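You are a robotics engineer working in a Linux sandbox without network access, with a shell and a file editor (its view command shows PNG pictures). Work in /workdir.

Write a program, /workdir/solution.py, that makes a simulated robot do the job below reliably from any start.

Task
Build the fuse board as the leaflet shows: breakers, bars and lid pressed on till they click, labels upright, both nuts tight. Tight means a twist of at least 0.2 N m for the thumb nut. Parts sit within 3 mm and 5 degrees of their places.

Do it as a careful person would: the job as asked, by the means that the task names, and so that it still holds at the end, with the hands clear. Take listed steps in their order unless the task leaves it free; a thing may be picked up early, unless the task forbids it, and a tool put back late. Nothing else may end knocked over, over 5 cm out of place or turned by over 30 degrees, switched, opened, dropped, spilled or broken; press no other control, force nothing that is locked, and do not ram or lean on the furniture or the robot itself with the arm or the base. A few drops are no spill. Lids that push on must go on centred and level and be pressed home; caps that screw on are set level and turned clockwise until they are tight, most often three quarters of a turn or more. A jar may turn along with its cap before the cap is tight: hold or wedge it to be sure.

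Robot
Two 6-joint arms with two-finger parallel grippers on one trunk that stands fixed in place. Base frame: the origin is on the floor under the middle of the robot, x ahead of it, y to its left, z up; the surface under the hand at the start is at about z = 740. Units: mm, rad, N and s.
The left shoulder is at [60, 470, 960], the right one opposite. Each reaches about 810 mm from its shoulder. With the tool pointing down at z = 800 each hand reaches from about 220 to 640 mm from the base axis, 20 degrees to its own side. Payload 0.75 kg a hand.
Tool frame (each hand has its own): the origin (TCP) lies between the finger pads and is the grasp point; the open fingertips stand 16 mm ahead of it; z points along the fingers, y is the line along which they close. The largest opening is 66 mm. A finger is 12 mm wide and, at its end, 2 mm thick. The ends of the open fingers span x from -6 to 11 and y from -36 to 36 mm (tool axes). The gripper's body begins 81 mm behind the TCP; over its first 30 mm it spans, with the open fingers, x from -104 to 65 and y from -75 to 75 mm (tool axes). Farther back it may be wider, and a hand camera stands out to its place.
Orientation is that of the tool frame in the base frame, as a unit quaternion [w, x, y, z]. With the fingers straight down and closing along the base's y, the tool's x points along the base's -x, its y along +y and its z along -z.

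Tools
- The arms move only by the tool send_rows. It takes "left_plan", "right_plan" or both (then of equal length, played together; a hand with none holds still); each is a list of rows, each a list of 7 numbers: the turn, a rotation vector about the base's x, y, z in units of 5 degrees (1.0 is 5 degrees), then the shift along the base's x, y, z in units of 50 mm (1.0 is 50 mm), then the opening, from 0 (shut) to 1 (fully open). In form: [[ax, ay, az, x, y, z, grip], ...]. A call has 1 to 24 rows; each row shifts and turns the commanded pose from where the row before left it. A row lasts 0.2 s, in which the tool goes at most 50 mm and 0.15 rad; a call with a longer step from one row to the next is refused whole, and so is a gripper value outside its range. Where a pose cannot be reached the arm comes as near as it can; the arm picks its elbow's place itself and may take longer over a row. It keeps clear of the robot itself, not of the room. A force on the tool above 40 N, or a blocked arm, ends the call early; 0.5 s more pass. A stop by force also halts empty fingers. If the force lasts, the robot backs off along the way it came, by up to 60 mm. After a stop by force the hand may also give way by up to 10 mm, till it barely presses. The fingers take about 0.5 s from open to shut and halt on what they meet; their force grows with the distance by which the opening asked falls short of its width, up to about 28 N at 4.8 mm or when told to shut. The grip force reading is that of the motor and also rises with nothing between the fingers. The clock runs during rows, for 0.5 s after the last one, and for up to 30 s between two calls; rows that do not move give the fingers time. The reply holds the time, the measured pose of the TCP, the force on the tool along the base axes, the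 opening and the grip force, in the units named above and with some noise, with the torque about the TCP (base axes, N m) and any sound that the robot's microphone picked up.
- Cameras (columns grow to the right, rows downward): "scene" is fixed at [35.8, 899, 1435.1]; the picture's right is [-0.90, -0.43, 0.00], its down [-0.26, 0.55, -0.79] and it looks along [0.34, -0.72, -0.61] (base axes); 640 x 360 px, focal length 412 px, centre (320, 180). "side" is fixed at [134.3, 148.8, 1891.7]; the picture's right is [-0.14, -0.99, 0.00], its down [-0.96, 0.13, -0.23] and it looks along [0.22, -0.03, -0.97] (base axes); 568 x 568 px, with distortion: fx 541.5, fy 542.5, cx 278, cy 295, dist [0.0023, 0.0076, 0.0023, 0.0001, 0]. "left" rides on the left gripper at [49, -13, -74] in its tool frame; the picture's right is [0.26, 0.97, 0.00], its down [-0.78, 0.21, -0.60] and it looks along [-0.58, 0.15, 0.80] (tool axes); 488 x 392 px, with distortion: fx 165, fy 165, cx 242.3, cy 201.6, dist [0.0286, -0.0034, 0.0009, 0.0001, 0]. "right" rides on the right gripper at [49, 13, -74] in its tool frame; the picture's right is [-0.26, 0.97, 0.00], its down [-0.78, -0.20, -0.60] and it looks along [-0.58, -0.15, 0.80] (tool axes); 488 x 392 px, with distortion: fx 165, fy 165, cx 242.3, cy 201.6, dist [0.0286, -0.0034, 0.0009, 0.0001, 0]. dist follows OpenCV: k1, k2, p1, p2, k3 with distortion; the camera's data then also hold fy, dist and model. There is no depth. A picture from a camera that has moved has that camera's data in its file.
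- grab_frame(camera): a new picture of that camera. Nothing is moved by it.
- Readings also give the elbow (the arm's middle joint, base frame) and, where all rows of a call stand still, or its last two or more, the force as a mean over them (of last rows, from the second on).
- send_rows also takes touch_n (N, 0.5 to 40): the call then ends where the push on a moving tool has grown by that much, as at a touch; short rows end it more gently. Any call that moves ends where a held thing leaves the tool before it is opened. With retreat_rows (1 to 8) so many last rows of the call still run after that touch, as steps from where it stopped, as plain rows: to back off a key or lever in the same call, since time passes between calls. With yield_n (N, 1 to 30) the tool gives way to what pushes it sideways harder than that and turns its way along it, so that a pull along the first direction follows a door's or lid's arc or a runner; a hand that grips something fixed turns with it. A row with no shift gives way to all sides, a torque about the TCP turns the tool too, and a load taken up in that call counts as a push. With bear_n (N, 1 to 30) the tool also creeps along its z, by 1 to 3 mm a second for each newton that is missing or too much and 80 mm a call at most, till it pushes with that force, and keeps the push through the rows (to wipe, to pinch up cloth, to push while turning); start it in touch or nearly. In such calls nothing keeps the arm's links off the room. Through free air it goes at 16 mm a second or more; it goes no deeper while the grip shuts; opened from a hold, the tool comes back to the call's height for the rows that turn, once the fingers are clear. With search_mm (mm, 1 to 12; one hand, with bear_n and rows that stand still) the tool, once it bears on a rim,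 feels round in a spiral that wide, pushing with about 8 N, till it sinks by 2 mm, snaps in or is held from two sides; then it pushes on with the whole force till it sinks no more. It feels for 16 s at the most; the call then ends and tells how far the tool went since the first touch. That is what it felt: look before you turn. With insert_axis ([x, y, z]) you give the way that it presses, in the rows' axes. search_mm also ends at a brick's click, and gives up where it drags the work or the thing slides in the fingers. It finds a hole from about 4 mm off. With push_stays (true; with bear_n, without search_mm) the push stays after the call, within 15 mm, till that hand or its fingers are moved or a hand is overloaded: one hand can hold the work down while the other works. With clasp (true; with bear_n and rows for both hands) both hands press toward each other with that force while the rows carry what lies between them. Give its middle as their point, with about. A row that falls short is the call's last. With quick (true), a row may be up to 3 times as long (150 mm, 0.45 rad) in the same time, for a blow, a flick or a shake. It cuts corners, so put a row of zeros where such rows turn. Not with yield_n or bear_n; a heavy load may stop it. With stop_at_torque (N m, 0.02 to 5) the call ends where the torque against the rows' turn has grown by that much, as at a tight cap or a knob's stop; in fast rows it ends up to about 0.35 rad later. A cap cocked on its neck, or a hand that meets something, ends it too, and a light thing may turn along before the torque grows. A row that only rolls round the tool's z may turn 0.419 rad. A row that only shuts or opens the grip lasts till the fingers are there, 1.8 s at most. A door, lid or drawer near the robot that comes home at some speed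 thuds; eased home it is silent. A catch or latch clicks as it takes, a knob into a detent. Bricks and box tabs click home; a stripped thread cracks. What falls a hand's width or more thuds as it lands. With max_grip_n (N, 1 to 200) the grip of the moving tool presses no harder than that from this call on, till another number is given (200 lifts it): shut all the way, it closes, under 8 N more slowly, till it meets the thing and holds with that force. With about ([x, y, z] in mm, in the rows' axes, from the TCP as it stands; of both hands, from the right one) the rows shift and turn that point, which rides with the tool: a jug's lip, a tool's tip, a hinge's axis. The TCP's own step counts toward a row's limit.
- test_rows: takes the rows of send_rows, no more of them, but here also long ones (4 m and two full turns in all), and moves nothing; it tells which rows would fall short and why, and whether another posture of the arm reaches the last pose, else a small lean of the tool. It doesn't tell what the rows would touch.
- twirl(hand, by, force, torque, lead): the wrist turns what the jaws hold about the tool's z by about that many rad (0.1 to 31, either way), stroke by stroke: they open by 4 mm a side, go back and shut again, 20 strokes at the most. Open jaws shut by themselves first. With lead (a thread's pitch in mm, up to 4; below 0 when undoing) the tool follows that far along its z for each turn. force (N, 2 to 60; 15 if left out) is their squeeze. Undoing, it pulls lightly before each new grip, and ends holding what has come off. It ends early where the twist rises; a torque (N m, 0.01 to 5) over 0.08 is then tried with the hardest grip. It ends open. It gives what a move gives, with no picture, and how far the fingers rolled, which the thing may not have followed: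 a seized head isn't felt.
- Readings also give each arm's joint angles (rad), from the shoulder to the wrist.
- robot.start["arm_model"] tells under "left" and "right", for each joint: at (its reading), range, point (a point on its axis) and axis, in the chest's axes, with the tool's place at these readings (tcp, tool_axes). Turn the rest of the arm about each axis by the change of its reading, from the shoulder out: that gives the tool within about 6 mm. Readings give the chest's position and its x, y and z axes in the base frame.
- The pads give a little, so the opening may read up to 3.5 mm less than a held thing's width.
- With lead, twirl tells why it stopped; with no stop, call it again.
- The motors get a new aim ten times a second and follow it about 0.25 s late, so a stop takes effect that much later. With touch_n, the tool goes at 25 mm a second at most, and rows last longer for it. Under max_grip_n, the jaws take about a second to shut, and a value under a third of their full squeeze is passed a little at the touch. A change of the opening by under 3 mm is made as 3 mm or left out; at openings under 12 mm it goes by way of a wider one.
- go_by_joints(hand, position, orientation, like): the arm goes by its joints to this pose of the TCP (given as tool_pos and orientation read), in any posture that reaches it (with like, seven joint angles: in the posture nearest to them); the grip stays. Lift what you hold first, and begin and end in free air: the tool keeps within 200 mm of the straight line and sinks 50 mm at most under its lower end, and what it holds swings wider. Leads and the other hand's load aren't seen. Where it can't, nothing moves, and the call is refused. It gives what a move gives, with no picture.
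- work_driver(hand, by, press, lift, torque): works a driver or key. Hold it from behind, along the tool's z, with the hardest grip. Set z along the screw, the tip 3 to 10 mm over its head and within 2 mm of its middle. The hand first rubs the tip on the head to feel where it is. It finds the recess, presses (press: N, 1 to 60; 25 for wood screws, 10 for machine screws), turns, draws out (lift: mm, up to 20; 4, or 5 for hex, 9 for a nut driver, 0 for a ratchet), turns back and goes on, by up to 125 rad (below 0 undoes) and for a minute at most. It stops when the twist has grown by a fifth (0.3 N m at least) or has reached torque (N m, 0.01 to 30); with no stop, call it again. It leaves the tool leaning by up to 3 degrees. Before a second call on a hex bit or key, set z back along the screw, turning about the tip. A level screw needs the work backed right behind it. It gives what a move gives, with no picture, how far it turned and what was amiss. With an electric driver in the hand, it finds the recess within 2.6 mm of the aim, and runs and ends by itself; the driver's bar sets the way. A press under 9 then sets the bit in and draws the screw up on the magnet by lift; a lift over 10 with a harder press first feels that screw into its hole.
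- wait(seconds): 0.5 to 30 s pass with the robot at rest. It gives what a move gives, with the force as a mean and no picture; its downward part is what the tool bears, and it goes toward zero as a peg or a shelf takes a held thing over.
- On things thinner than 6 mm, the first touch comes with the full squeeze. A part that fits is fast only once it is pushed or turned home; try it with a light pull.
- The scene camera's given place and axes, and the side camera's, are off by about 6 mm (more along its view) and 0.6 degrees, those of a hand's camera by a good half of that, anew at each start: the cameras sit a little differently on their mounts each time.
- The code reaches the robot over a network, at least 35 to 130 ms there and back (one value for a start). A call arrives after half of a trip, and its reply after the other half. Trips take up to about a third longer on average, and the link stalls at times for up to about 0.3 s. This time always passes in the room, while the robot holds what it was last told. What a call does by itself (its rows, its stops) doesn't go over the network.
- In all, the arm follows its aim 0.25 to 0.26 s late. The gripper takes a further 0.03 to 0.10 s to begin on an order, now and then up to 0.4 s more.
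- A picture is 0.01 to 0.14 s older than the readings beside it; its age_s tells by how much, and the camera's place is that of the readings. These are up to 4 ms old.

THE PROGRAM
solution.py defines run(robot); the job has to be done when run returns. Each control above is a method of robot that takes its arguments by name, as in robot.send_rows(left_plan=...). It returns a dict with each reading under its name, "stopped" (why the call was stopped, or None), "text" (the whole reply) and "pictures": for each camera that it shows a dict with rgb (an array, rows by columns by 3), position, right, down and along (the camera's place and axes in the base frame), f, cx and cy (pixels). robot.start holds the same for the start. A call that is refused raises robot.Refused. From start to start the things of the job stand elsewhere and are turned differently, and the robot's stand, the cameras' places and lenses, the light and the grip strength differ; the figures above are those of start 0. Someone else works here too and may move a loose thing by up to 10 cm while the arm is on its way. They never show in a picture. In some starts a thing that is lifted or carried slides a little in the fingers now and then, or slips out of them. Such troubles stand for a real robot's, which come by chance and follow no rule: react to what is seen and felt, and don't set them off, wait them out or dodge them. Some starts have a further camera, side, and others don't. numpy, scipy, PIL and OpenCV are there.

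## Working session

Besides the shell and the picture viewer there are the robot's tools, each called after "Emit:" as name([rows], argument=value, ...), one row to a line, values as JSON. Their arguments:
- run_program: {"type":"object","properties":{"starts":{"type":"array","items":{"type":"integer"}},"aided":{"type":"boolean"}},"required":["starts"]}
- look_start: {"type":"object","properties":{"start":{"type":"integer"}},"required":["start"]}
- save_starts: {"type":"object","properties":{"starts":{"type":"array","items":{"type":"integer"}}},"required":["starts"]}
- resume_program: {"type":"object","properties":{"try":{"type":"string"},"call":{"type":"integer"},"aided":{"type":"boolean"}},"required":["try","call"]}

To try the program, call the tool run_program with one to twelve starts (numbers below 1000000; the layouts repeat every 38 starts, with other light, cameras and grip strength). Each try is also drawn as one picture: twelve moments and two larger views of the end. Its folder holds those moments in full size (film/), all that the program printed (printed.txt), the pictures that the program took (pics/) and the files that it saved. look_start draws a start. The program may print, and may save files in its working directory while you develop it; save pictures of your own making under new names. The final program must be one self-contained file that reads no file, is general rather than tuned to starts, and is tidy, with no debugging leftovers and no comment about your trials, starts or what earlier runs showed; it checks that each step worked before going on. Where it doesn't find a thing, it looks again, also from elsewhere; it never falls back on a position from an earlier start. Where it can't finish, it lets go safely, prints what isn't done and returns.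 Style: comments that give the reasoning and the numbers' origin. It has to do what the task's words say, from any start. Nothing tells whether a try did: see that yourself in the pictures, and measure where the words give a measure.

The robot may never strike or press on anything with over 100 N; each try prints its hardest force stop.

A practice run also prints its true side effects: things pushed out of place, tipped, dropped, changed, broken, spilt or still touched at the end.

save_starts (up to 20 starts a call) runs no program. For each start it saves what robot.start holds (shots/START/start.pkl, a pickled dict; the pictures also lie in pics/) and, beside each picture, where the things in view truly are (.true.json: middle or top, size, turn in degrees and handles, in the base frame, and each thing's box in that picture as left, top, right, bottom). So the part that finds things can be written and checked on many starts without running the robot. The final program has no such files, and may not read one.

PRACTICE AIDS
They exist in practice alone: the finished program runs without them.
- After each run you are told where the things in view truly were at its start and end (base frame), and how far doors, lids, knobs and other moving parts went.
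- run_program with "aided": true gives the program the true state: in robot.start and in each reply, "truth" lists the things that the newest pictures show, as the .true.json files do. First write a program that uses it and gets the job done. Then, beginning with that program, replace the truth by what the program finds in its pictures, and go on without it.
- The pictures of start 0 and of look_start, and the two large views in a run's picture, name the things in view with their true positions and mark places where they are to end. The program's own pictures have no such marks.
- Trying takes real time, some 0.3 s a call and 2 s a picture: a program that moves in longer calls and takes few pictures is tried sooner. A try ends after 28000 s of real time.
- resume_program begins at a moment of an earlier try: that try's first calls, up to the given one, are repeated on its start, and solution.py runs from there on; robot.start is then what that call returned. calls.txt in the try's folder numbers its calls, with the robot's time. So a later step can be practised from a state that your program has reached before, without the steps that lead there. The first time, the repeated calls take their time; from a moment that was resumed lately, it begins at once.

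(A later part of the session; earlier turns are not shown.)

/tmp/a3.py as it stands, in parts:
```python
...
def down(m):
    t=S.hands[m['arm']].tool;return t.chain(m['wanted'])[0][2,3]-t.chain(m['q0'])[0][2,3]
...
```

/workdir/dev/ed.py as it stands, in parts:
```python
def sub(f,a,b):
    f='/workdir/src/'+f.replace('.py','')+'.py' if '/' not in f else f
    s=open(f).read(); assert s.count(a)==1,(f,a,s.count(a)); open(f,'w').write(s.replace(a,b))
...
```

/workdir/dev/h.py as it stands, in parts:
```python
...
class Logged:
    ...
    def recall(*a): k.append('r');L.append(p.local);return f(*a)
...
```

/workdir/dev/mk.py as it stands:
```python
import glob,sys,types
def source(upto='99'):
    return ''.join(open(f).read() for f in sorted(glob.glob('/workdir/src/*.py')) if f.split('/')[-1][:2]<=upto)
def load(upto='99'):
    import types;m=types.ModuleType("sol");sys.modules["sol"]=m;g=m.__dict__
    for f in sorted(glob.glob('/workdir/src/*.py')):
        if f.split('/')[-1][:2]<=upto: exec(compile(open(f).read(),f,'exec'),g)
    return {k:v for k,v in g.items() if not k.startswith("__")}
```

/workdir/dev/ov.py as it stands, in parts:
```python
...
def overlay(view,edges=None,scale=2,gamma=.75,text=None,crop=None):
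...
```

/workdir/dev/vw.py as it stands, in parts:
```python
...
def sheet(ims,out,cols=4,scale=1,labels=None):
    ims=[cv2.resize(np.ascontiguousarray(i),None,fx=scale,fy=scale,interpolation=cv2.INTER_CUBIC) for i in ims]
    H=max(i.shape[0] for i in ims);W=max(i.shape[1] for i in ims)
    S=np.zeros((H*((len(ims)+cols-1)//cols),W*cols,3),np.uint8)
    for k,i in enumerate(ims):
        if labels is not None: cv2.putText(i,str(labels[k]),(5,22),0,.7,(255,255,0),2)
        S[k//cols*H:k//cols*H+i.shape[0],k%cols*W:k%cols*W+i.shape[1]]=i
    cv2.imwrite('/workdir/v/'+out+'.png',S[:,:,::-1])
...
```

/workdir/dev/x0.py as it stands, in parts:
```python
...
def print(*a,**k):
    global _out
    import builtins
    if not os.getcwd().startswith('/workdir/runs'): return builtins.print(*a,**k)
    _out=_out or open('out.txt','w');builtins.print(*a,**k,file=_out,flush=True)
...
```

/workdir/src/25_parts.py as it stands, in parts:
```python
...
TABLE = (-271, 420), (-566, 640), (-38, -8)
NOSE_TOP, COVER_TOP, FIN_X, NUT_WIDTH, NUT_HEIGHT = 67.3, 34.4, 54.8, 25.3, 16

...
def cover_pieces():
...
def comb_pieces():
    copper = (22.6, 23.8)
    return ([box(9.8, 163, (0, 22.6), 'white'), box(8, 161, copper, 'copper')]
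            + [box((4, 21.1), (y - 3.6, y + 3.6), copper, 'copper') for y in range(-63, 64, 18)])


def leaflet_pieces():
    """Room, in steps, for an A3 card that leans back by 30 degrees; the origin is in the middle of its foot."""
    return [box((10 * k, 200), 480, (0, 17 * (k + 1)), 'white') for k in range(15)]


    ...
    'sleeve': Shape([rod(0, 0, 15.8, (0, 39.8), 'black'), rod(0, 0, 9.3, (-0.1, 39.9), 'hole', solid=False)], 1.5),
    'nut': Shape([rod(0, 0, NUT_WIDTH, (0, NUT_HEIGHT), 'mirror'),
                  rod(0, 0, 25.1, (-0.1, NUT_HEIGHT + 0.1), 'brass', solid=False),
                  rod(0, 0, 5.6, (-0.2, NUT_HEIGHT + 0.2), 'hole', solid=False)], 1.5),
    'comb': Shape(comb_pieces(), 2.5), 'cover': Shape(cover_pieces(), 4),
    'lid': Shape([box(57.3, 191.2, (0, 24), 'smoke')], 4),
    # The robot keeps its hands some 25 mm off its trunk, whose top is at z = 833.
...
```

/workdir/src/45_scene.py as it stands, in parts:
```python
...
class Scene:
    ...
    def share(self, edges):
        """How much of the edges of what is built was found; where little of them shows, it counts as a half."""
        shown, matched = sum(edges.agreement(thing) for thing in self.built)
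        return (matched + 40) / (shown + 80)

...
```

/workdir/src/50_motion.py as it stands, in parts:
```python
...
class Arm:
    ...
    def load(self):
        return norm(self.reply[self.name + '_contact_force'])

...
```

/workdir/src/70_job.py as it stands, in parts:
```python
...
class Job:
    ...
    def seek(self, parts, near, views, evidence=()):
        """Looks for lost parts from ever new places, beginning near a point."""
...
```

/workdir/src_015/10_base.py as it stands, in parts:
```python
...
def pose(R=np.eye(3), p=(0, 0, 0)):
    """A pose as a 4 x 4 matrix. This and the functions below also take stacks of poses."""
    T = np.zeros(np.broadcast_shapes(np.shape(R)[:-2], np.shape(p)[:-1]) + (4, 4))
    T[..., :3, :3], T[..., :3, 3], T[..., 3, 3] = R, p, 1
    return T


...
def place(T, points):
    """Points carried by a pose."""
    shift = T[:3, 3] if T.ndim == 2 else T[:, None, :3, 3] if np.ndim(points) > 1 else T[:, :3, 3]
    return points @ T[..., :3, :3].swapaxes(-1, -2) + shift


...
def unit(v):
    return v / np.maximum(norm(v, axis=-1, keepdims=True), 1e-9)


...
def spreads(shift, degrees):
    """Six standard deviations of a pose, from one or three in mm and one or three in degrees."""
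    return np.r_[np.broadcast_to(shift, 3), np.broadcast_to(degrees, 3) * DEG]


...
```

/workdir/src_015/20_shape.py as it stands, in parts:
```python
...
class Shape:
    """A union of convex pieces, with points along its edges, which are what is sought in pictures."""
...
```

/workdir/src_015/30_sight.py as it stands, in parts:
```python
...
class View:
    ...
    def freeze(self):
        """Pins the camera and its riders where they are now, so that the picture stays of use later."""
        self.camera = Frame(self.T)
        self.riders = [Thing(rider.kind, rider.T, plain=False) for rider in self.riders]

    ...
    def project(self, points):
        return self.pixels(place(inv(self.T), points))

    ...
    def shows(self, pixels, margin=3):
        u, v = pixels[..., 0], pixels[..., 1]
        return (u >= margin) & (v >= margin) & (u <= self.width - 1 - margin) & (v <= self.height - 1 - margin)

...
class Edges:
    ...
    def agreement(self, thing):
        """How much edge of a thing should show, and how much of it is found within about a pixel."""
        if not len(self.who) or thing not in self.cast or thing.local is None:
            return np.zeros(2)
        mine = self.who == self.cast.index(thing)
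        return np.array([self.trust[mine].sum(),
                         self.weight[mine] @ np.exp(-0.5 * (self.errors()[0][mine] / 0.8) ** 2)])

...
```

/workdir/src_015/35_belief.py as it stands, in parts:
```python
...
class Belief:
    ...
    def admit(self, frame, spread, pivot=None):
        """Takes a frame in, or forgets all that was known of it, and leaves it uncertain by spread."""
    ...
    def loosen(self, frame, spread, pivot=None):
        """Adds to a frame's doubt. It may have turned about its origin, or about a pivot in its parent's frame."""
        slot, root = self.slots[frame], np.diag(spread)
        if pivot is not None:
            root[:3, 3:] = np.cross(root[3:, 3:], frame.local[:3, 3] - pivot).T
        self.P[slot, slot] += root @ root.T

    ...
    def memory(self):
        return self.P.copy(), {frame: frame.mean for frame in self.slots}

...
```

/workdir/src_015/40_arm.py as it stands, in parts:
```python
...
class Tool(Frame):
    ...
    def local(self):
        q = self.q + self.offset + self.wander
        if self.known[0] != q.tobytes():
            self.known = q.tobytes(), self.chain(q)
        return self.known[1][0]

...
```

View /workdir/v/a.png

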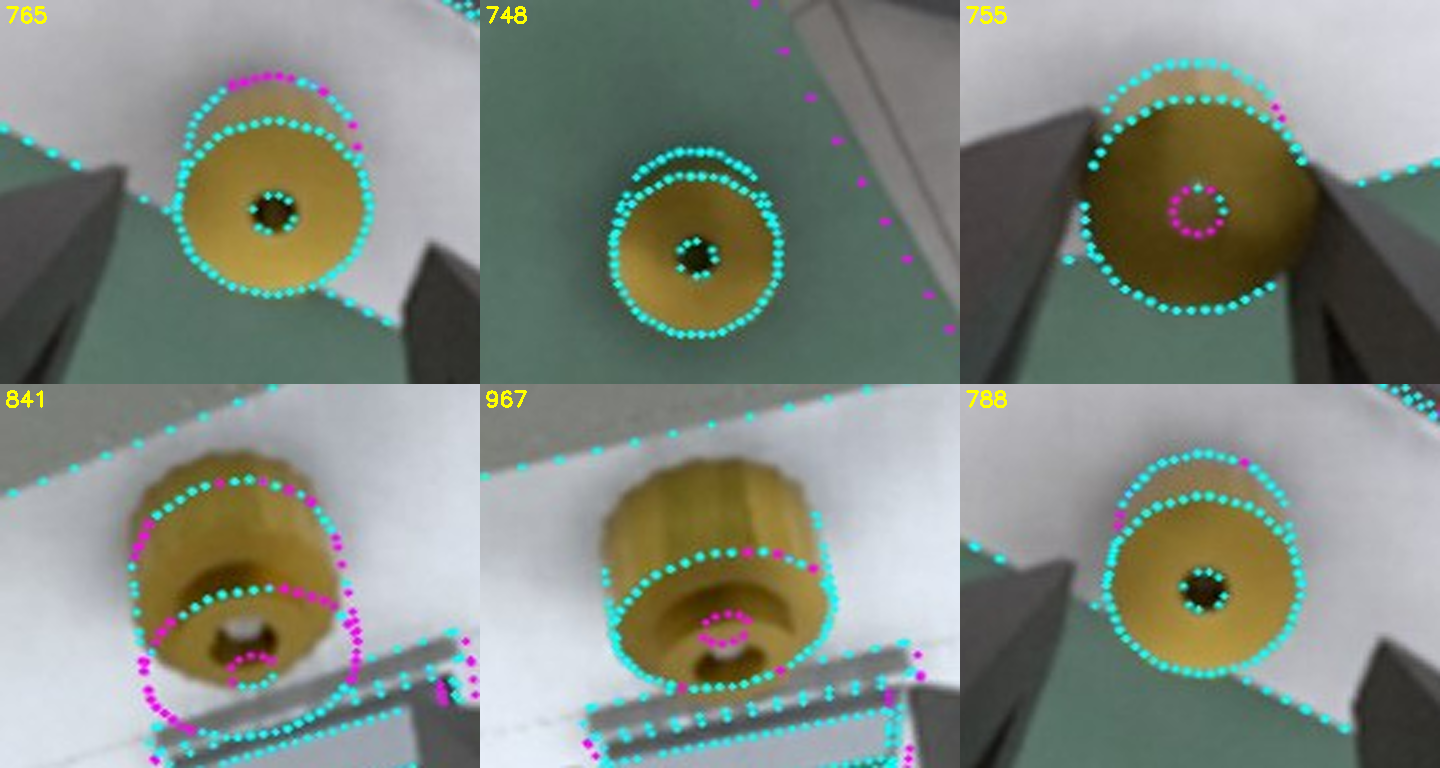

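```bash
cd /workdir; grep -l nut shots/*/pics/*.true.json 2>/dev/null | head -3; ./py - <<'E'
import json,glob
seen=set()
for f in glob.glob('/workdir/shots/*/pics/*.true.json')+glob.glob('/workdir/start0/pics/*.true.json'):
    d=json.load(open(f))
    for t in (d if isinstance(d,list) else d.get('things',[])):
        if 'nut' in str(t.get('name','')):
            k=str({a:b for a,b in t.items() if a not in('box',)})
            if len(seen)<8 and k not in seen: print(k)
            seen.add(k)
print(len(seen))
E
grep -h -i "nut" runs/016_start1*/printed.txt | grep -i -v "^[0-9]" | head
```

```text
0
```

```bash
cd /workdir; cat > /tmp/nutfit.py <<'E'
import sys,pickle,os,copy;sys.path[:0]=['/workdir/dev','/workdir']
import mk,ov,vw;globals().update(mk.load())
np.set_printoptions(precision=1,suppress=True,linewidth=220)
run='/workdir/runs/016_start116'
L={e[0]:e for e in pickle.load(open(run+'/log.pkl','rb'))}
def pic(n):
    p=dict(L[n][4]['pic']);p['rgb']=cv2.imdecode(p['rgb'],1);return p
def qat(n):
    while 'q' not in L[n][4] or L[n][4]['arm']!='right': n-=1
    return L[n][4]['q']
def shape(hb,hc,dc):
    return Shape([rod(0,0,NUT_WIDTH,(0,hb),'brass'),rod(0,0,dc,(hb,hb+hc),'brass'),rod(0,0,7.8,(hb,hb+hc+.1),'hole',solid=False)],1.5)
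s,name=pickle.load(open(run+'/hold/831.pkl','rb'));h=s.hands[name];nut=h.held;h.held=None;nut.local=None
views=[]
for n in (839,841,866,888,965,967):
    h.tool.q=qat(n);h.opening=[e for k,e in L.items() if k<n and 'right_opening' in e[3]][-1][3]['right_opening']
    for k in range(2): e=s.see(h,pic(n))
    print(n,s.share(e));v=e.view;v.freeze();views.append((v,s.housing.T))
res=[]
seat=s.housing.T@pose(p=(0,-122,62.4))
base=s.belief.memory()
for hb in (12,13,14,15,16):
  for hc in (3,4,5,6):
    for dc in (14.3,):
        s.belief.recall(base);nut.shape=shape(hb,hc,dc);tot=0;es=[]
        for v,H in views:
            nut.local,nut.parent=H@pose(p=(0,-122,62.4)),s.bench;s.belief.admit(nut,spreads((1,1,.7),.5))
            e=s.belief.fit([v],[nut],[nut],6,4)[0];tot+=e.agreement(nut);es.append(ov.overlay(v,e,5,crop=np.r_[v.project(nut.middle)-40,v.project(nut.middle)+40]))
        print(hb,hc,dc,tot,'%.2f'%(tot[1]/tot[0]));res.append((tot[1]/tot[0],es))
vw.sheet(max(res,key=lambda r:r[0])[1],'a',3,1)
E
./py /tmp/nutfit.py
```

```text
839 0.7801227455416724
841 0.6972779184472859
866 0.6703704364907219
888 0.6837306171058951
965 0.6934161705837723
967 0.6701430820704039
12 3 14.3 [299.8 162.3] 0.54
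12 4 14.3 [314.1 192.7] 0.61
12 5 14.3 [315.  209.5] 0.67
12 6 14.3 [308.8 199.9] 0.65
13 3 14.3 [306.5 178.1] 0.58
13 4 14.3 [317.6 199.2] 0.63
13 5 14.3 [319.6 200.2] 0.63
13 6 14.3 [329.4 192.2] 0.58
14 3 14.3 [309.9 179.6] 0.58
14 4 14.3 [320.1 184.2] 0.58
14 5 14.3 [322.4 187.7] 0.58
14 6 14.3 [332.9 187.1] 0.56
15 3 14.3 [307.1 162.8] 0.53
15 4 14.3 [321.3 165.5] 0.52
15 5 14.3 [322.5 156.9] 0.49
15 6 14.3 [318.5 149.6] 0.47
16 3 14.3 [309.8 148.2] 0.48
16 4 14.3 [319.8 143.6] 0.45
16 5 14.3 [321.7 140.1] 0.44
16 6 14.3 [330.8 124.7] 0.38
```

View /workdir/v/a.png

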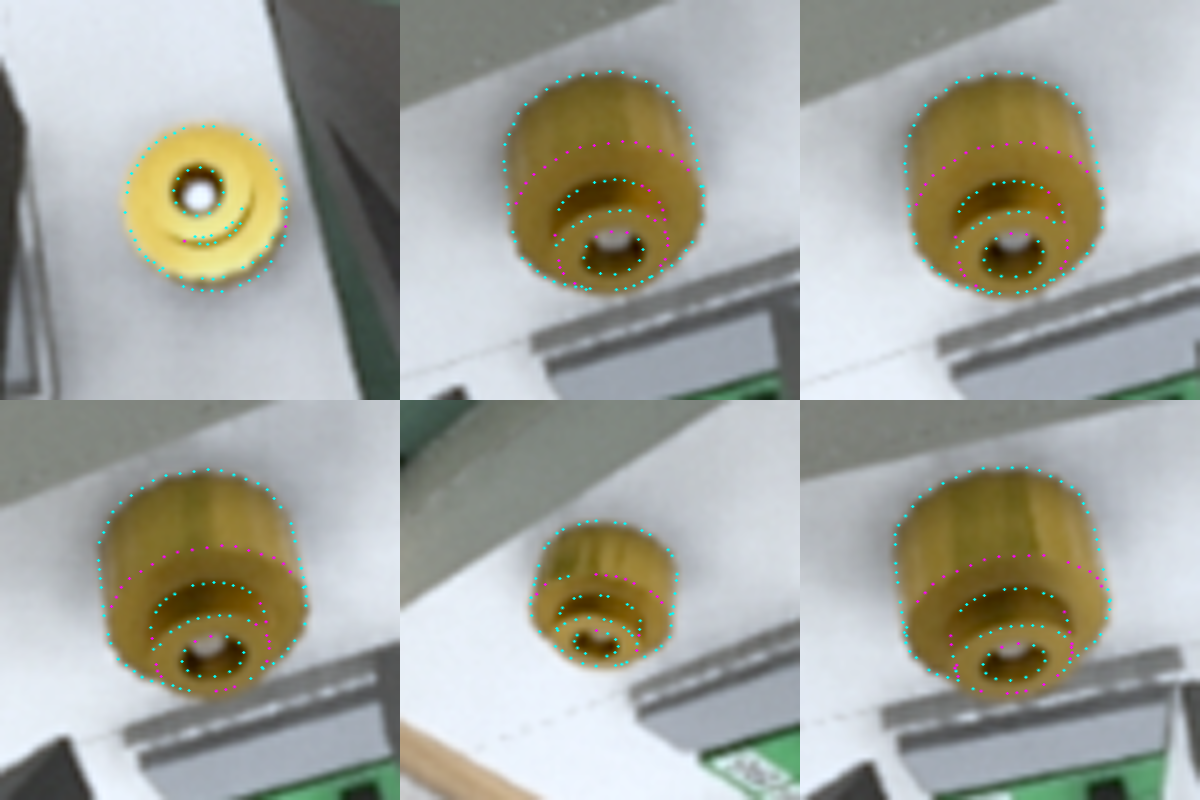

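```bash
cd /workdir; cat > /tmp/nutfit2.py <<'E'
import sys,pickle,os,glob;sys.path[:0]=['/workdir/dev','/workdir']
import mk,ov,vw;globals().update(mk.load())
np.set_printoptions(precision=1,suppress=True,linewidth=220)
ims=[];lab=[]
for run in ('016_start101','016_start116','016_start100','016_start133'):
    run='/workdir/runs/'+run
    L={e[0]:e for e in pickle.load(open(run+'/log.pkl','rb'))}
    for f in sorted(glob.glob(run+'/hold/*.pkl'),key=lambda f:int(f.split('/')[-1][:-4])):
        n=int(f.split('/')[-1][:-4])
        if n<500: continue
        s,name=pickle.load(open(f,'rb'));h=s.hands[name]
        if h.held.kind not in('nut','lid'): continue
        p=dict(L[n][4]['pic']);p['rgb']=cv2.imdecode(p['rgb'],1)
        v=s.see(h,p).view
        for nut in s.parts:
            if nut.kind=='nut' and nut.local is not None:
                d=v.T[:3,3]-nut.middle;px=v.project(nut.middle);a=np.arccos(unit(d)@nut.T[:3,2])/DEG
                if v.shows(px,12) and place(inv(v.T),nut.middle)[2]>0 and a>42 and norm(d)<190 and len(ims)<24:
                    ims.append(ov.overlay(v,None,4,crop=np.r_[px-30,px+30].round()));lab.append('%s %d a%d'%(run[-3:],n,a))
vw.sheet(ims,'a',6,1,lab)
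E
./py /tmp/nutfit2.py
```

```text
(no output)
```

View /workdir/v/a.png

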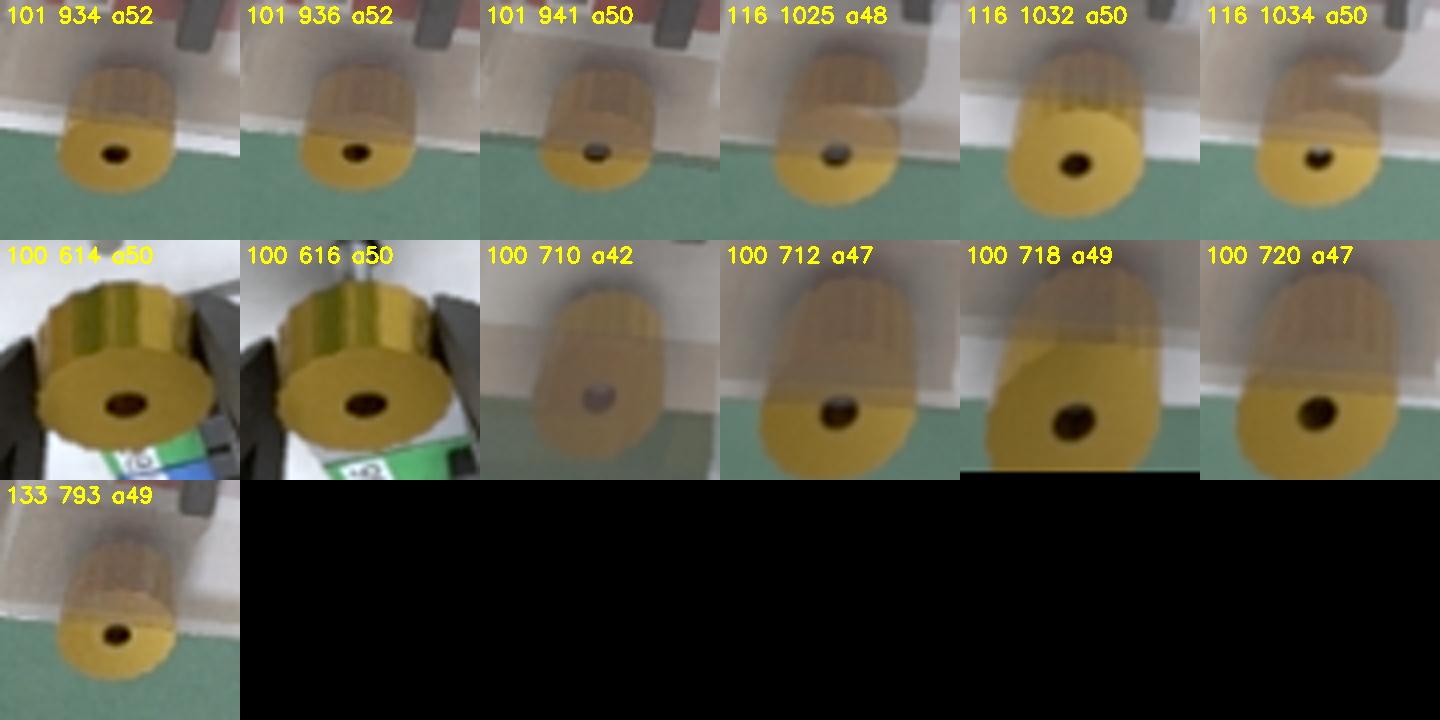

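```bash
cd /workdir; cp -r src src_016; cat dev/ed.py; cat > /tmp/e1.py <<'E'
import sys;sys.path[:0]=['/workdir/dev']
from ed import *
sub('25_parts',"NOSE_TOP, COVER_TOP, FIN_X, NUT_WIDTH, NUT_HEIGHT = 67.3, 34.4, 54.8, 25.3, 16",
"NOSE_TOP, COVER_TOP, FIN_X = 67.3, 34.4, 54.8\nNUT_WIDTH, NUT_HEIGHT, COLLAR = 25.3, 17, 5")
sub('25_parts',"""    'nut': Shape([rod(0, 0, NUT_WIDTH, (0, NUT_HEIGHT), 'mirror'),
                  rod(0, 0, 25.1, (-0.1, NUT_HEIGHT + 0.1), 'brass', solid=False),
                  rod(0, 0, 5.6, (-0.2, NUT_HEIGHT + 0.2), 'hole', solid=False)], 1.5),
    'comb': Shape(comb_pieces(), 2.5), 'cover': Shape(cover_pieces(), 4),
""","""    'nut': Shape(nut_pieces(), 1.5), 'comb': Shape(comb_pieces(), 2.5), 'cover': Shape(cover_pieces(), 4),
""")
sub('25_parts',"def leaflet_pieces():",'''def nut_pieces():
    """A knurled wheel on a collar. Its thread catches only with the collar down."""
    return [rod(0, 0, NUT_WIDTH, (COLLAR, NUT_HEIGHT), 'mirror'),
            rod(0, 0, NUT_WIDTH - 0.2, (COLLAR - 0.1, NUT_HEIGHT + 0.1), 'brass', solid=False),
            rod(0, 0, 14.3, (0, COLLAR), 'brass'), rod(0, 0, 7.8, (-0.1, COLLAR), 'hole', solid=False),
            rod(0, 0, 5.6, (COLLAR, NUT_HEIGHT + 0.2), 'hole', solid=False)]


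def leaflet_pieces():''')
E
./py /tmp/e1.py; cat > /tmp/nutfit3.py <<'E'
import sys,pickle,os,glob;sys.path[:0]=['/workdir/dev','/workdir']
import mk,ov,vw;globals().update(mk.load())
np.set_printoptions(precision=1,suppress=True,linewidth=220)
ims=[];lab=[]
FLIP=pose(p=Z*11)@pose(rot(X*np.pi))@pose(p=-Z*11)
for run in ('016_start101','016_start116','016_start100','016_start133'):
    run='/workdir/runs/'+run
    L={e[0]:e for e in pickle.load(open(run+'/log.pkl','rb'))}
    for f in sorted(glob.glob(run+'/hold/*.pkl'),key=lambda f:int(f.split('/')[-1][:-4])):
        n=int(f.split('/')[-1][:-4])
        if n<500: continue
        s,name=pickle.load(open(f,'rb'));h=s.hands[name];nut=h.held
        if nut.kind!='nut': continue
        p=dict(L[n][4]['pic']);p['rgb']=cv2.imdecode(p['rgb'],1)
        s.belief.loosen(nut, spreads((0.7, 0.2, 0.7), (0.6, 1.2, 0.6)), PADS)
        e=s.see(h,p);v=e.view;out=['%s %d lean %d'%(run[-3:],n,np.arccos(-nut.local[2,2])/DEG),'old',e.agreement(nut)];T0=nut.T;mem=s.belief.memory();nut.shape=SHAPES['nut']
        for k,F in enumerate((np.eye(4),FLIP)):
            s.belief.recall(mem);nut.local=nut.local@F;s.belief.admit(nut,spreads((2.5,1,2.5),(2,5,2)),PADS)
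            s.belief.seek(v,s.things,[nut],0.8)
            e=s.belief.fit([v],s.things,[nut])[0];a=e.agreement(nut);out+=['|',a,'%.2f'%(a[1]/a[0]),(nut.T@inv(F))[:3,3]-T0[:3,3]]
            px=v.project(nut.middle)
            if len(ims)<0 or (run[-3:],n) in (('116',826),('116',755),('100',614),('101',634),('101',767),('133',0)): ims.append(ov.overlay(v,e,4,crop=np.r_[px-45,px+45].round()));lab.append('%d %d'%(n,k))
        print(*out)
vw.sheet(ims,'a',4,1,lab)
E
./py /tmp/nutfit3.py
```

```text
def sub(f,a,b):
    f='/workdir/src/'+f.replace('.py','')+'.py' if '/' not in f else f
    s=open(f).read(); assert s.count(a)==1,(f,a,s.count(a)); open(f,'w').write(s.replace(a,b))
def cut(f,a,b,new):
    f='/workdir/src/'+f.replace('.py','')+'.py' if '/' not in f else f
    s=open(f).read(); assert s.count(a)==1,(f,a,s.count(a));i=s.index(a);j=len(s) if b is None else s.index(b,i); open(f,'w').write(s[:i]+new+s[j:])
101 640 lean 23 old [81.  49.2] | [84.  54.9] 0.65 [-0.1 -0.8  0.9] | [81.  46.5] 0.57 [0.5 0.3 0.5]
101 642 lean 22 old [81.  43.3] | [83.2 48.5] 0.58 [-0.2 -1.1  0.7] | [80.  42.1] 0.53 [0.3 0.7 0.5]
101 648 lean 24 old [78.  38.8] | [90.  43.1] 0.48 [ 0.2 -0.9  0.5] | [80.  33.3] 0.42 [0.3 0.1 0.3]
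101 652 lean 19 old [89.  39.5] | [88.  41.7] 0.47 [ 0.1 -0.5  0.3] | [90.  32.4] 0.36 [ 0.1 -0.4  0.1]
101 657 lean 20 old [88.  64.1] | [87.  64.7] 0.74 [-0.   0.2 -0.9] | [88.  58.9] 0.67 [ 0.1  0.  -0.9]
101 664 lean 20 old [88.  58.2] | [88.  58.2] 0.66 [-0.1 -0.1 -0.7] | [82.  46.9] 0.57 [ 0.2  0.1 -0.6]
101 671 lean 20 old [83. 58.] | [78.  54.2] 0.69 [-0.2 -0.7 -0.3] | [88. 54.] 0.61 [ 0.2 -0.1 -0.9]
101 678 lean 19 old [78.  54.6] | [88.  62.6] 0.71 [ 0.   0.3 -1.1] | [83.2 50.7] 0.61 [ 0.2  0.1 -1.2]
101 683 lean 18 old [78.  60.8] | [79.6 65.4] 0.82 [ 0.1  0.2 -1.7] | [88.  62.5] 0.71 [ 0.1  0.4 -1.7]
101 692 lean 13 old [78.  67.5] | [86.2 76.9] 0.89 [ 1.  -1.7 -3.4] | [80.6 63.4] 0.79 [ 0.6 -1.4 -3.4]
101 703 lean 9 old [77.6 59. ] | [77.8 57.9] 0.74 [0.4 0.8 0. ] | [84.7 57.5] 0.68 [ 0.3  0.7 -0.1]
101 705 lean 10 old [77.2 57.5] | [78.2 58.7] 0.75 [ 0.5  1.  -0.1] | [86.7 58.4] 0.67 [ 0.4  0.9 -0.2]
101 774 lean 22 old [82.6 48.7] | [94.  52.3] 0.56 [ 0.9  0.1 -1. ] | [88.  48.7] 0.55 [-2.1 -1.1 -0. ]
101 776 lean 22 old [83. 42.] | [86.  50.2] 0.58 [ 0.7 -0.2  2. ] | [83.  48.7] 0.59 [ 0.1 -0.9  2.6]
101 781 lean 24 old [82.  42.7] | [76.2 47.3] 0.62 [1.5 0.1 0.6] | [78.  41.1] 0.53 [ 0.2 -0.7  1.9]
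101 786 lean 24 old [78.  40.5] | [80.8 42.9] 0.53 [1.4 0.  0.9] | [81.6 39.5] 0.48 [ 0.6 -0.5  1.9]
101 792 lean 27 old [78.  38.1] | [81.  43.4] 0.54 [ 0.8 -0.1  0.7] | [76.  39.5] 0.52 [-0.1 -0.4  0.6]
101 797 lean 30 old [77.  41.5] | [70.8 41.7] 0.59 [-0.7 -1.1  0.5] | [73.3 30.3] 0.41 [-1.9 -1.6  1.1]
101 801 lean 31 old [76.  41.9] | [73.  50.2] 0.69 [ 0.8 -0.   1.3] | [80.  47.5] 0.59 [-0.8 -0.4  1.7]
101 805 lean 32 old [75.  46.3] | [74.2 44.7] 0.60 [-0.8 -0.7 -0.4] | [75.5 31. ] 0.41 [-2.1 -1.   0.1]
101 810 lean 31 old [73.  42.2] | [68.  33.7] 0.50 [-2.3 -1.2 -1.4] | [76.8 32.5] 0.42 [-1.6 -0.7 -2.5]
101 815 lean 39 old [70.  45.7] | [71.4 47.1] 0.66 [-1.1 -0.3 -0.5] | [81.  50.2] 0.62 [ 0.6  0.3 -2.3]
101 819 lean 47 old [68.2 43.5] | [92.  49.6] 0.54 [ 1.6  1.  -3.2] | [76.7 45.9] 0.60 [ 0.4  0.3 -2.3]
101 824 lean 49 old [70.2 37.7] | [70.4 38.3] 0.54 [-0.3 -0.1 -0.4] | [79.3 28.7] 0.36 [ 1.2  1.1 -2.1]
101 833 lean 53 old [72.6 53.3] | [71.4 65.2] 0.91 [-1.5  1.8 -3.4] | [75.8 56.3] 0.74 [-1.6  1.9 -3.6]
101 845 lean 22 old [82.  64.1] | [86.  68.1] 0.79 [ 0.1  0.  -0.7] | [87.  64.6] 0.74 [ 0.2  0.  -0.6]
101 847 lean 22 old [81.2 58. ] | [88.  58.9] 0.67 [ 0.4  0.7 -0.7] | [87.  53.6] 0.62 [ 0.5  0.3 -0.7]
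116 741 lean 10 old [71.8 57.1] | [74.4 56.9] 0.76 [ 0.2 -1.  -1.3] | [84.8 62.2] 0.73 [-0.1 -2.3 -2. ]
116 753 lean 9 old [81.6 63.9] | [82.2 66.7] 0.81 [-0.2 -1.1  0.2] | [89.3 66.2] 0.74 [-0.2 -1.   0.1]
116 755 lean 9 old [80.  64.3] | [82.2 68.1] 0.83 [-0.2 -1.2  0.2] | [89.7 66.6] 0.74 [-0.1 -1.1  0.1]
116 824 lean 51 old [81.6 62.5] | [79.6 63.8] 0.80 [-0.6 -0.3 -0.5] | [86.6 74.2] 0.86 [-0.7 -0.3 -0.4]
116 826 lean 50 old [82.2 65. ] | [83.2 65.3] 0.78 [-1.1 -0.4  0.2] | [88.8 75.6] 0.85 [-1.1 -0.4  0.3]
116 831 lean 50 old [82.6 63.4] | [79.6 64.9] 0.82 [-1.2 -0.3  0.2] | [86.2 74.9] 0.87 [-1.2 -0.4  0.3]
100 504 lean 16 old [75.8 55.9] | [74.8 56.3] 0.75 [ 0.2 -0.1 -0.8] | [81.8 60.2] 0.74 [ 0.1 -0.2 -0.9]
100 506 lean 16 old [75.8 56.3] | [81.8 58.1] 0.71 [ 0.2 -0.1 -0.5] | [81.4 59.2] 0.73 [ 0.  -0.3 -0.8]
100 567 lean 22 old [83.8 47.5] | [86.  44.7] 0.52 [0.6 0.2 1.5] | [90.3 45.6] 0.51 [ 0.5 -0.1  2.5]
100 569 lean 22 old [80.4 41.2] | [91.  45.9] 0.50 [0.8 0.5 1.2] | [87.  40.9] 0.47 [ 0.7 -0.5  2.5]
100 614 lean 22 old [79.8 60.9] | [72.8 68.4] 0.94 [ 0.2  1.7 -2. ] | [80.  51.1] 0.64 [ 0.2  1.6 -2. ]
100 616 lean 23 old [77.8 57.1] | [74.2 68. ] 0.92 [ 0.3  1.7 -2. ] | [80.2 55.5] 0.69 [ 0.3  1.6 -1.8]
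133 542 lean 23 old [84.  45.7] | [85.  50.4] 0.59 [ 0.4 -0.5  1.7] | [87.  47.1] 0.54 [ 0.5 -0.3  2. ]
133 544 lean 22 old [91.  44.3] | [89.  45.3] 0.51 [ 0.3 -0.5  0.6] | [84.1 40. ] 0.48 [ 0.1 -1.7  2.6]
133 562 lean 11 old [77.4 59.9] | [81.8 67.7] 0.83 [ 0.8  1.4 -0.3] | [89.3 65.2] 0.73 [ 0.8  1.3 -0.5]
133 564 lean 9 old [77.2 56.3] | [81.2 61.9] 0.76 [0.7 1.3 0.2] | [90.  61.7] 0.69 [0.8 1.4 0.3]
133 625 lean 23 old [101.2  41.9] | [91.  31.4] 0.34 [ 2.3  2.6 -8.1] | [98.  41.9] 0.43 [ 0.6  0.7 -6.5]
133 627 lean 23 old [101.2  46.8] | [102.  42.] 0.41 [-0.  -0.  -1.1] | [99.7 46.5] 0.47 [-0.2  0.3  3.6]
133 631 lean 22 old [97.  39.8] | [96. 42.] 0.44 [ 0.3  0.3 -3. ] | [99.  38.5] 0.39 [ 0.4  0.4 -2.4]
133 635 lean 20 old [98.  39.5] | [94.6 38.6] 0.41 [ 0.5  1.1 -2.5] | [101.   39.4] 0.39 [ 0.1  0.2 -2.3]
133 639 lean 21 old [100.  38.] | [95.  38.7] 0.41 [ 1.2  1.  -3.3] | [105.6  37.8] 0.36 [-0.2  1.5 -6.9]
133 644 lean 21 old [99.  40.6] | [103.   46.8] 0.45 [ 0.2 -0.  -2.9] | [99.  36.9] 0.37 [ 0.3  0.3 -2.2]
133 648 lean 22 old [95.  36.1] | [99.6 36. ] 0.36 [ 0.9  1.3 -2.8] | [115.   38.5] 0.33 [-0.   1.  -6.4]
133 653 lean 23 old [95.  37.9] | [93.  39.6] 0.43 [ 1.4  1.6 -2.8] | [102.2  34. ] 0.33 [ 0.9  1.4 -2.7]
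133 657 lean 21 old [89.8 35. ] | [94.2 35.8] 0.38 [ 0.6  0.6 -2.1] | [95.5 34.2] 0.36 [ 0.5  0.3 -2.5]
133 662 lean 23 old [95.  34.4] | [103.   34.3] 0.33 [ 0.9  2.6 -8.1] | [108.4  38. ] 0.35 [ 0.   2.3 -8.5]
133 668 lean 22 old [91.2 36.1] | [96.  41.5] 0.43 [ 0.6  1.4 -5.4] | [102.   38.9] 0.38 [ 0.5  0.9 -6.1]
133 675 lean 17 old [83.  35.9] | [93.  41.2] 0.44 [-0.9 -0.8 -3.3] | [93.  42.2] 0.45 [-1.1 -0.9 -2.6]
133 678 lean 21 old [92.  32.4] | [103.   48.8] 0.47 [  1.3  -1.5 -12.5] | [103.   49.7] 0.48 [  1.2  -0.9 -13. ]
133 693 lean 58 old [74.8 57.8] | [73.4 66.5] 0.91 [ 0.   0.  -0.9] | [83.3 60.4] 0.73 [0.3 1.1 2.7]
133 695 lean 57 old [74.8 58.6] | [73.4 63.9] 0.87 [ 0.  -0.8 -0.2] | [75.8 43.6] 0.58 [0.5 0.6 2.4]
```

View /workdir/v/a.png

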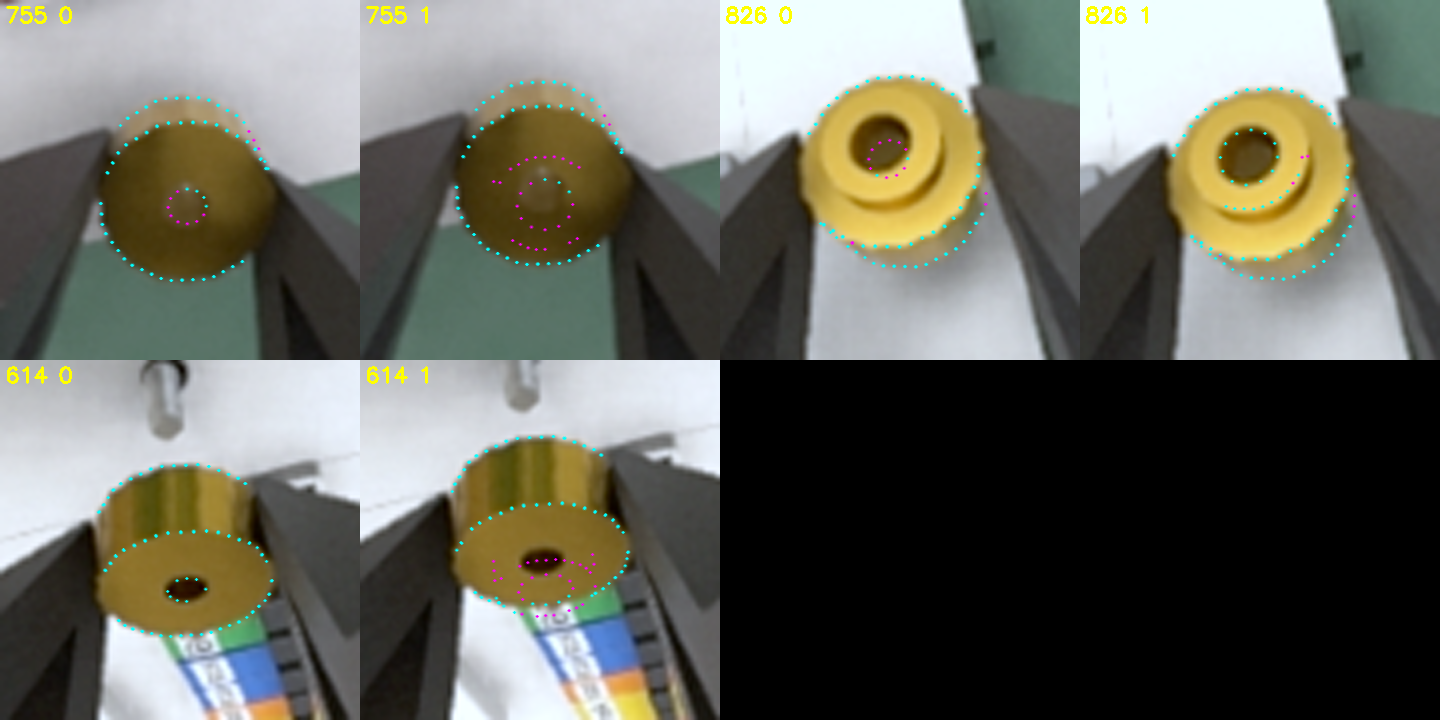

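```bash
cd /workdir; awk '$1>=630 && $1<=712' runs/016_start101/out.txt | cut -c1-170 | grep -v "take .* False" | head -120
```

```text
 631     line err [-0.2 -0.7  1.1] 
 631   inserted False
 632    look l fixed 0.67 hand [ 0.4  0.  -0.1] cover 172/199 moved [ 0.1  0.2 -0.1][ 0.  -0.3  0. ] 
 632   lies_in True [-1.1  1.2  0.7][ 0.1 -0.2 -0.2]
 632 == nut t 1024 wall 1476 wait 1375 pics 133
 632  pick nut left cost 9 at [-123.6 -168.5    8.9] tilt 1 w 25 pad [ 0.   0.  10.5] lean 23 > 23 to [ -1.4 123.5  69. ] True
 634    look l fixed 0.72 hand [-0.  -0.2  0.2] nut 72/78 moved [-0.1 -0.2  0. ][ 0.   0.  -0.1] 
 635     line err [-1.   0.4 -1.1] 
 636     line err [-0.   1.8 -0.1] 
 637     holds 25.0 31.4
 640    look l fixed 0.75 hand [-0.6 -0.3 -0.7] nut 49/81 moved [-0.7 -0.6  1.1][ 0.5 -0.  -0.2]  part [-2.2 -0.2 35.7][ 0.3  0.3 -0.4]
 640     hold [ 1.   0.  -1.6][-0.1 -0.5  0. ]  
 641     line err [-0.5  0.8 -0.4]  part [-0.4  0.7 20.2][ 0.3 -0.  -0.5]
 642    look l fixed 0.77 hand [-0.4  0.4 -0.4] nut 43/81 moved [-0.5  0.1  0.6][-0.1  0.3 -0.1]  part [-0.9  0.9 20.7][ 0.2  0.3 -0.6]
 642     hold [ 0.6  0.  -0.7][-0.1  0.1  0.1] refused [ 0.9  0.2 -0.8][-0.9  3.   1.3] 
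 643     line err [ 0.1 -0.   0.4]  part [ 0.1 -0.1 16. ][-0.1  0.4 -0.8]
 644     line err [-0.  -0.8  8.4]  part [ 0.1 -0.9  9. ][-0.6  0.3 -0.8]
 645     line err [ 0.1 -0.8  9.9]  part [ 0.1 -0.9  9. ][-1.6  0.4 -1. ]
 646     press 5 F [11.7, -2.3, 12.7] z 86.8  part [ 0.  -0.8  9. ][-2.1  0.3 -0.8]
 647     line err [0.7 2.2 1.4]  part [ 1.1  3.1 22. ][-2.3  0.4 -1. ]
 648    look l fixed 0.79 hand [ 1.4 -0.9  0.4] nut 38/78 moved [ 1.6 -1.   1.2][ 1.3 -0.3  0.2]  part [ 2.8  2.  23.2][-1.1  0.1 -0.8]
 648     hold [ 0.4 -0.2 -0.7][-0.1 -1.4 -0.2] refused [ 1.2 -0.4 -1.6][ 0.9  1.7 -2.5] 
 649     line err [0.6 0.6 3. ]  part [ 1.1  1.3 18.6][-1.5 -0.1 -0.9]
 650     line err [-0.2 -1.8  9.8]  part [ 0.3 -1.1 10.4][-2.  -0.2 -1. ]
 651     line err [-0.8  1.  -0.9]  part [-1.3  2.7 19.7][-1.9  0.  -1.2]
 652    look l fixed 0.79 hand [ 0.8 -0.3  0. ] nut 39/89 moved [ 0.8 -0.9  1.2][-4.3  1.2 -0.1]  part [-0.4  1.9 20.9][-6.2  1.1 -1.3]
 652     hold [ 1.1 -0.2 -0.7][0.1 4.5 0. ] refused [ 3.6 -0.7 -3.1][ 0.8 12.6  0.1] 
 653     line err [ 1.8 -1.3  5. ]  part [ 1.5  0.  20.7][-0.5 -0.7  0. ]
 654     line err [ 2.4 -1.1  6.4]  part [ 2.   0.3 20.1][-1.5 -1.1  0.3]
 655     line err [ 3.  -1.1 17.2]  part [ 2.5  0.4 17.9][-2.2 -2.   0.5]
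 656     line err [-0.3  0.2 -1.3]  part [-1.8  0.1 19.3][ 0.  -0.1 -0.2]
 657    look l fixed 0.74 hand [ 0.1 -0.   0. ] nut 64/88 moved [0.2 0.7 0.3][ 0.9 -0.  -0.5]  part [-1.6  0.9 19.6][ 0.9 -0.1 -0.7]
 657     hold [-0.6  0.  -0.5][-0.3 -0.9  0.4]  
 658     line err [ 3.2 -0.5  3. ]  part [ 1.8 -0.8 18.6][ 0.7 -0.9 -0.6]
 659     line err [ 0.6 -0.7  3.3]  part [-0.9 -0.9 16.9][ 0.4 -1.  -0.2]
 660     line err [ 1.6 -0.8  9.3]  part [ 0.1 -1.   9.9][-0.2 -1.5  0.1]
 661     line err [ 0.6 -1.  10.5]  part [ 0.4 -1.1  9.6][-1.  -2.   0.2]
 662     press 5 F [7.3, -2.0, 12.4] z 85.7  part [ 0.1 -1.   9.7][-1.6 -2.   0.6]
 663     line err [-1.1 -1.4 -1.7]  part [-2.4  0.3 18.9][ 0.   0.3 -0. ]
 664    look l fixed 0.74 hand [ 0.  -0.2  0.1] nut 58/88 moved [-0.1 -0.5  0.9][-0.1  0.1 -0.3]  part [-2.4 -0.2 19.8][-0.1  0.4 -0.3]
 664     hold [ 0.6  0.  -0.7][-0.1  0.   0.2]  
 665     line err [ 2.3 -1.2  3.5]  part [ 1.1  0.5 19.1][-0.3 -0.4 -0.6]
 666     line err [ 0.7 -2.5  1.3]  part [-0.5 -0.8 14.9][-0.9 -0.3 -0.1]
 667     line err [ 1.2 -2.9 10. ]  part [-0.  -1.1 10.7][-1.8 -0.7 -0.1]
 668     line err [ 0.2 -1.3 11.6]  part [ 0.1 -1.1 10.6][-2.4 -0.9 -0.3]
 669     press 5 F [-6.0, 0.7, 5.4] z 86.0  part [-0.1 -1.1 10.7][-0.7 -0.5 -0.1]
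 670     line err [-2.   2.  -1.1]  part [-3.3  2.4 19.5][-0.7 -0.1 -0.1]
 671    look l fixed 0.72 hand [ 0.7 -0.3  0.1] nut 57/83 moved [ 0.7 -0.5  0. ][-0.4  0.3 -0.2]  part [-2.6  1.9 19.5][-1.   0.2 -0.3]
 671     hold [0.1 0.  0.2][-0.3  0.5 -0. ]  
 672     line err [0.3 1.2 3.5]  part [-0.8  1.7 19.1][-1.  -0.1 -0.1]
 673     line err [ 0.4 -1.4  2.6]  part [-0.8 -1.  16.2][-1.4 -0.2 -0.1]
 674     line err [ 1.4 -1.6  9.7]  part [ 0.2 -1.1 10.4][-2.3 -0.7 -0.1]
 675     line err [ 0.3 -1.2 11.2]  part [ 0.4 -1.3 10.2][-0.8 -0.5  0. ]
 676     press 5 F [5.3, -2.0, 12.0] z 85.9  part [ 0.2 -1.2 10.5][-1.2 -0.5  0.1]
 677     line err [-0.7  0.7 -1.3]  part [-0.3  2.3 19.3][-1.  -0.4 -0.4]
 678    look l fixed 0.74 hand [ 0.8 -0.5 -0.2] nut 54/78 moved [ 0.8 -0.6  0.2][-0.8  0.5  0.1]  part [ 0.5  1.6 19.5][-1.8  0.1 -0.3]
 678     hold [ 0.3  0.  -0.3][-0.2  0.9 -0.1]  
 679     line err [0.7 1.5 3.2]  part [ 1.3  3.  18.9][-2.5  0.1 -0.2]
 680     line err [2.1 0.3 5.3]  part [ 2.8  1.6 18.9][-0.6 -0.4  0.2]
 681     line err [ 3.  -0.3 15.8]  part [ 3.6  1.  16.5][-1.2 -1.6  0.1]
 682     line err [-1.3  0.4 -1.5]  part [-4.3  1.3 19.1][-1.3 -1.4  0.1]
 683    look l fixed 0.71 hand [-0.1  0.2  0.1] nut 60/78 moved [0.1 1.3 0.9][-1.   0.1  0.2]  part [-4.3  2.6 20. ][-2.3 -1.3  0.4]
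 683     hold [-0.8 -0.  -1.1][ 0.3  1.  -0.3]  
 684     line err [-0.   0.5  2.5]  part [-2.8  1.2 18.1][-0.3 -0.   0.2]
 685     line err [ 3.  -1.9  8.8]  part [ 0.2 -1.1  9.4][-0.8 -0.8  0. ]
 686     line err [ 0.6 -1.3  9.7]  part [ 0.5 -1.2  8.8][-1.4 -1.3 -0.4]
 687     press 5 F [4.8, -1.2, 11.0] z 83.3  part [ 0.3 -1.2  8.9][-1.7 -1.4 -0.4]
 687 !! nut: the nut does not go into its seat
 687   recover
 690   put
 692    look l fixed 0.51 hand [ 2.4 -0.2  0.1] nut 67/78 moved [ 2.2  0.6 -1.8][4.4 1.2 0. ] 
 692     hold [0.4 0.1 2.3][ 0.   4.6 -0.1]  
 693     line err [-0.5  1.9  2.1] 
 696     line err [ 0.6 -0.2  1.4] 
 696  pick nut left cost 9 at [-204.7   55.5    8.2] tilt 0 w 25 pad [ 0.   0.  10.5] lean 8 > 7 to [ -2.1 123.6  69. ] True
 698    look l fixed 0.65 hand [ 2.5 -0.1  0.4] nut 75/83 moved [ 2.8 -2.   0.1][-0.2  0.2 -1.1] 
 699     line err [-0.1 -0.2  0.7] 
 700     line err [ 0.7  1.  -0. ] 
 701     holds 25.0 32.5
 703    look l fixed 0.74 hand [ 0.8  0.4 -0.5] nut 58/77 moved [0.6 0.  0.2][-1.7  1.  -0. ]  part [ 1.  -0.6 33.8][-1.4  0.9 -0.1]
 703     hold [-0.2  0.1 -0.6][-0.  -1.7 -0. ]  
 704     line err [ 0.9  1.5 -1.2]  part [ 1.   1.7 19.4][-1.3  0.9  0.2]
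 705    look l fixed 0.71 hand [ 0.1 -0.  -0. ] nut 57/77 moved [-0.  -0.2 -0.5][-0.8  0.3 -0. ]  part [ 1.1  1.4 18.9][-2.1  1.2  0.1]
 705     hold [-0.2  0.   0.5][-0.1 -0.8 -0. ]  
 706     line err [-0.3  0.2 -1.9]  part [-0.2  0.3 13.8][ 0.2 -0.1 -0.3]
 707     line err [ 0.2 -0.5  6.2]  part [ 0.2 -0.4  6.8][ 0.6 -0.3 -0.3]
 708     press 5 F [1.4, -1.7, 12.0] z 88.6  part [ 0.1 -0.4  6.9][ 0.9 -0.6 -0.4]
 711     line err [0.6 0.2 0.5] 
 711   inserted False
 712    look l fixed 0.76 hand [ 0.2 -0.  -0.2] nut 75/82 moved [0.2 0.3 0.9][-3.1  1.9 -0.9] 
 712   lies_in True [ 0.  -0.2  8.2][-2.2  1.1 -1.4]
 712   screw
```

```bash
cd /workdir; sed -i "s/(('116',826),('116',755),('100',614),('101',634),('101',767),('133',0))/(('101',640),('101',642),('101',664),('133',542),('133',625),('133',644))/; s/        print(\*out)/        pass/; s/if n<500: continue/if n not in (640,642,664,542,625,644): continue/" /tmp/nutfit3.py; ./py /tmp/nutfit3.py;  awk '$1>=617 && $1<=640' runs/016_start133/out.txt | cut -c1-170 | grep -v "take .* False" | head -40
```

```text
 619    look r fixed 0.65 hand [-2.5  0.6  0.5] nut 51/92 moved [1.5 0.7 0. ][0. 0. 2.] 
 620     line err [ 1.9 -0.9  1.4] 
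 621     line err [-0.2  0.3  2.8] 
 622     line err [-1.1  0.6 -0.4] 
 623     holds 26.5 29.0
 625    look r fixed 0.61 hand [ 2.5 -0.  -0.7] nut 41/101 moved [ 2.3 -0.5 -1. ][-0.5  0.3  0.1]  part [ 4.2 -0.8 34.7][-0.4  0.3  0.2]
 625     hold [-0.6  0.   0.1][ 0.2 -0.6  0. ] refused [-1.9  1.3  9.7][-3.1 18.8  0. ] 
 626     line err [-2.2  1.2 -2.9]  part [-2.2  1.3 17.7][-0.5  0.6  0.5]
 627    look r fixed 0.62 hand [ 0.  -0.1  0.2] nut 46/101 moved [ 0.  -0.1  0.1][0.  0.4 0.2]  part [-2.3  1.1 17.8][-0.5  1.   0.7]
 627     hold [-0.  0.  0.][ 0.5 -0.1  0.1] refused [0.1 2.  6.7][-3.3 22.2 -1.4] 
 628     line err [-0.3  0.3  0.3]  part [-0.2  0.4 15.9][-0.6  1.2  0.9]
 629     line err [ 2.6  3.2 12.4]  part [ 2.9  3.5 13.1][0.5 0.4 1. ]
 630     line err [-1.3  0.2 -6.4]  part [-2.3 -1.4 14.1][0.4 0.9 1. ]
 631    look r fixed 0.64 hand [-0.1 -0.   0.4] nut 39/97 moved [0.3 0.5 0.1][ 0.7 -0.   0.4]  part [-2.  -1.1 14.2][1.1 0.8 1.4]
 631     hold [0.4 0.1 0.5][ 0.4  0.6 -0.2] refused [-1.4  0.5  4.3][ 1.7 -2.9 -2.2] 
 632     line err [-0.2 -0.5 -1.1]  part [-1.1 -2.1 14.5][1.1 1.  1.4]
 633     line err [ 3.1  2.8 12.7]  part [ 2.5  1.4 13.5][ 2.4 -0.1  1.4]
 634     line err [-1.6  0.3 -4.4]  part [-3.6 -0.8 16.2][-0.2  0.3  0.2]
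 635    look r fixed 0.66 hand [-0.  -0.  -0.3] nut 39/98 moved [ 0.1  0.1 -0.9][ 1.9 -1.   0.3]  part [-3.5 -0.7 15.3][ 1.7 -0.7  0.5]
 635     hold [-0.1  0.   0.6][ 0.3  2.2 -0.1] refused [-3.7 -0.4 12.7][-0.1  3.2  3. ] 
 636     line err [-0.5  0.8  1.5]  part [-2.5 -0.6 17.1][ 1.6 -0.7  0.4]
 637     line err [ 2.8  2.7 12. ]  part [ 0.9  1.6 12.7][ 2.6 -1.6  0.3]
 638     line err [-0.2  0.7 -0. ]  part [-1.6 -1.5 20.6][ 0.3 -0.  -0.3]
 639    look r fixed 0.64 hand [-0.2  0.3  0. ] nut 37/100 moved [-0.3  0.  -0.4][-0.9  0.5 -0.1]  part [-1.8 -1.6 20.2][-0.5  0.5 -0.4]
 639     hold [-0.3  0.1  0.4][-0.  -1.   0.1] refused [-5.  -1.5 15.8][ 1.6  8.5 -1.2] 
 640     line err [ 1.   1.3 -2.7]  part [-0.4 -0.9 12.9][-0.7  0.3 -0.4]
```

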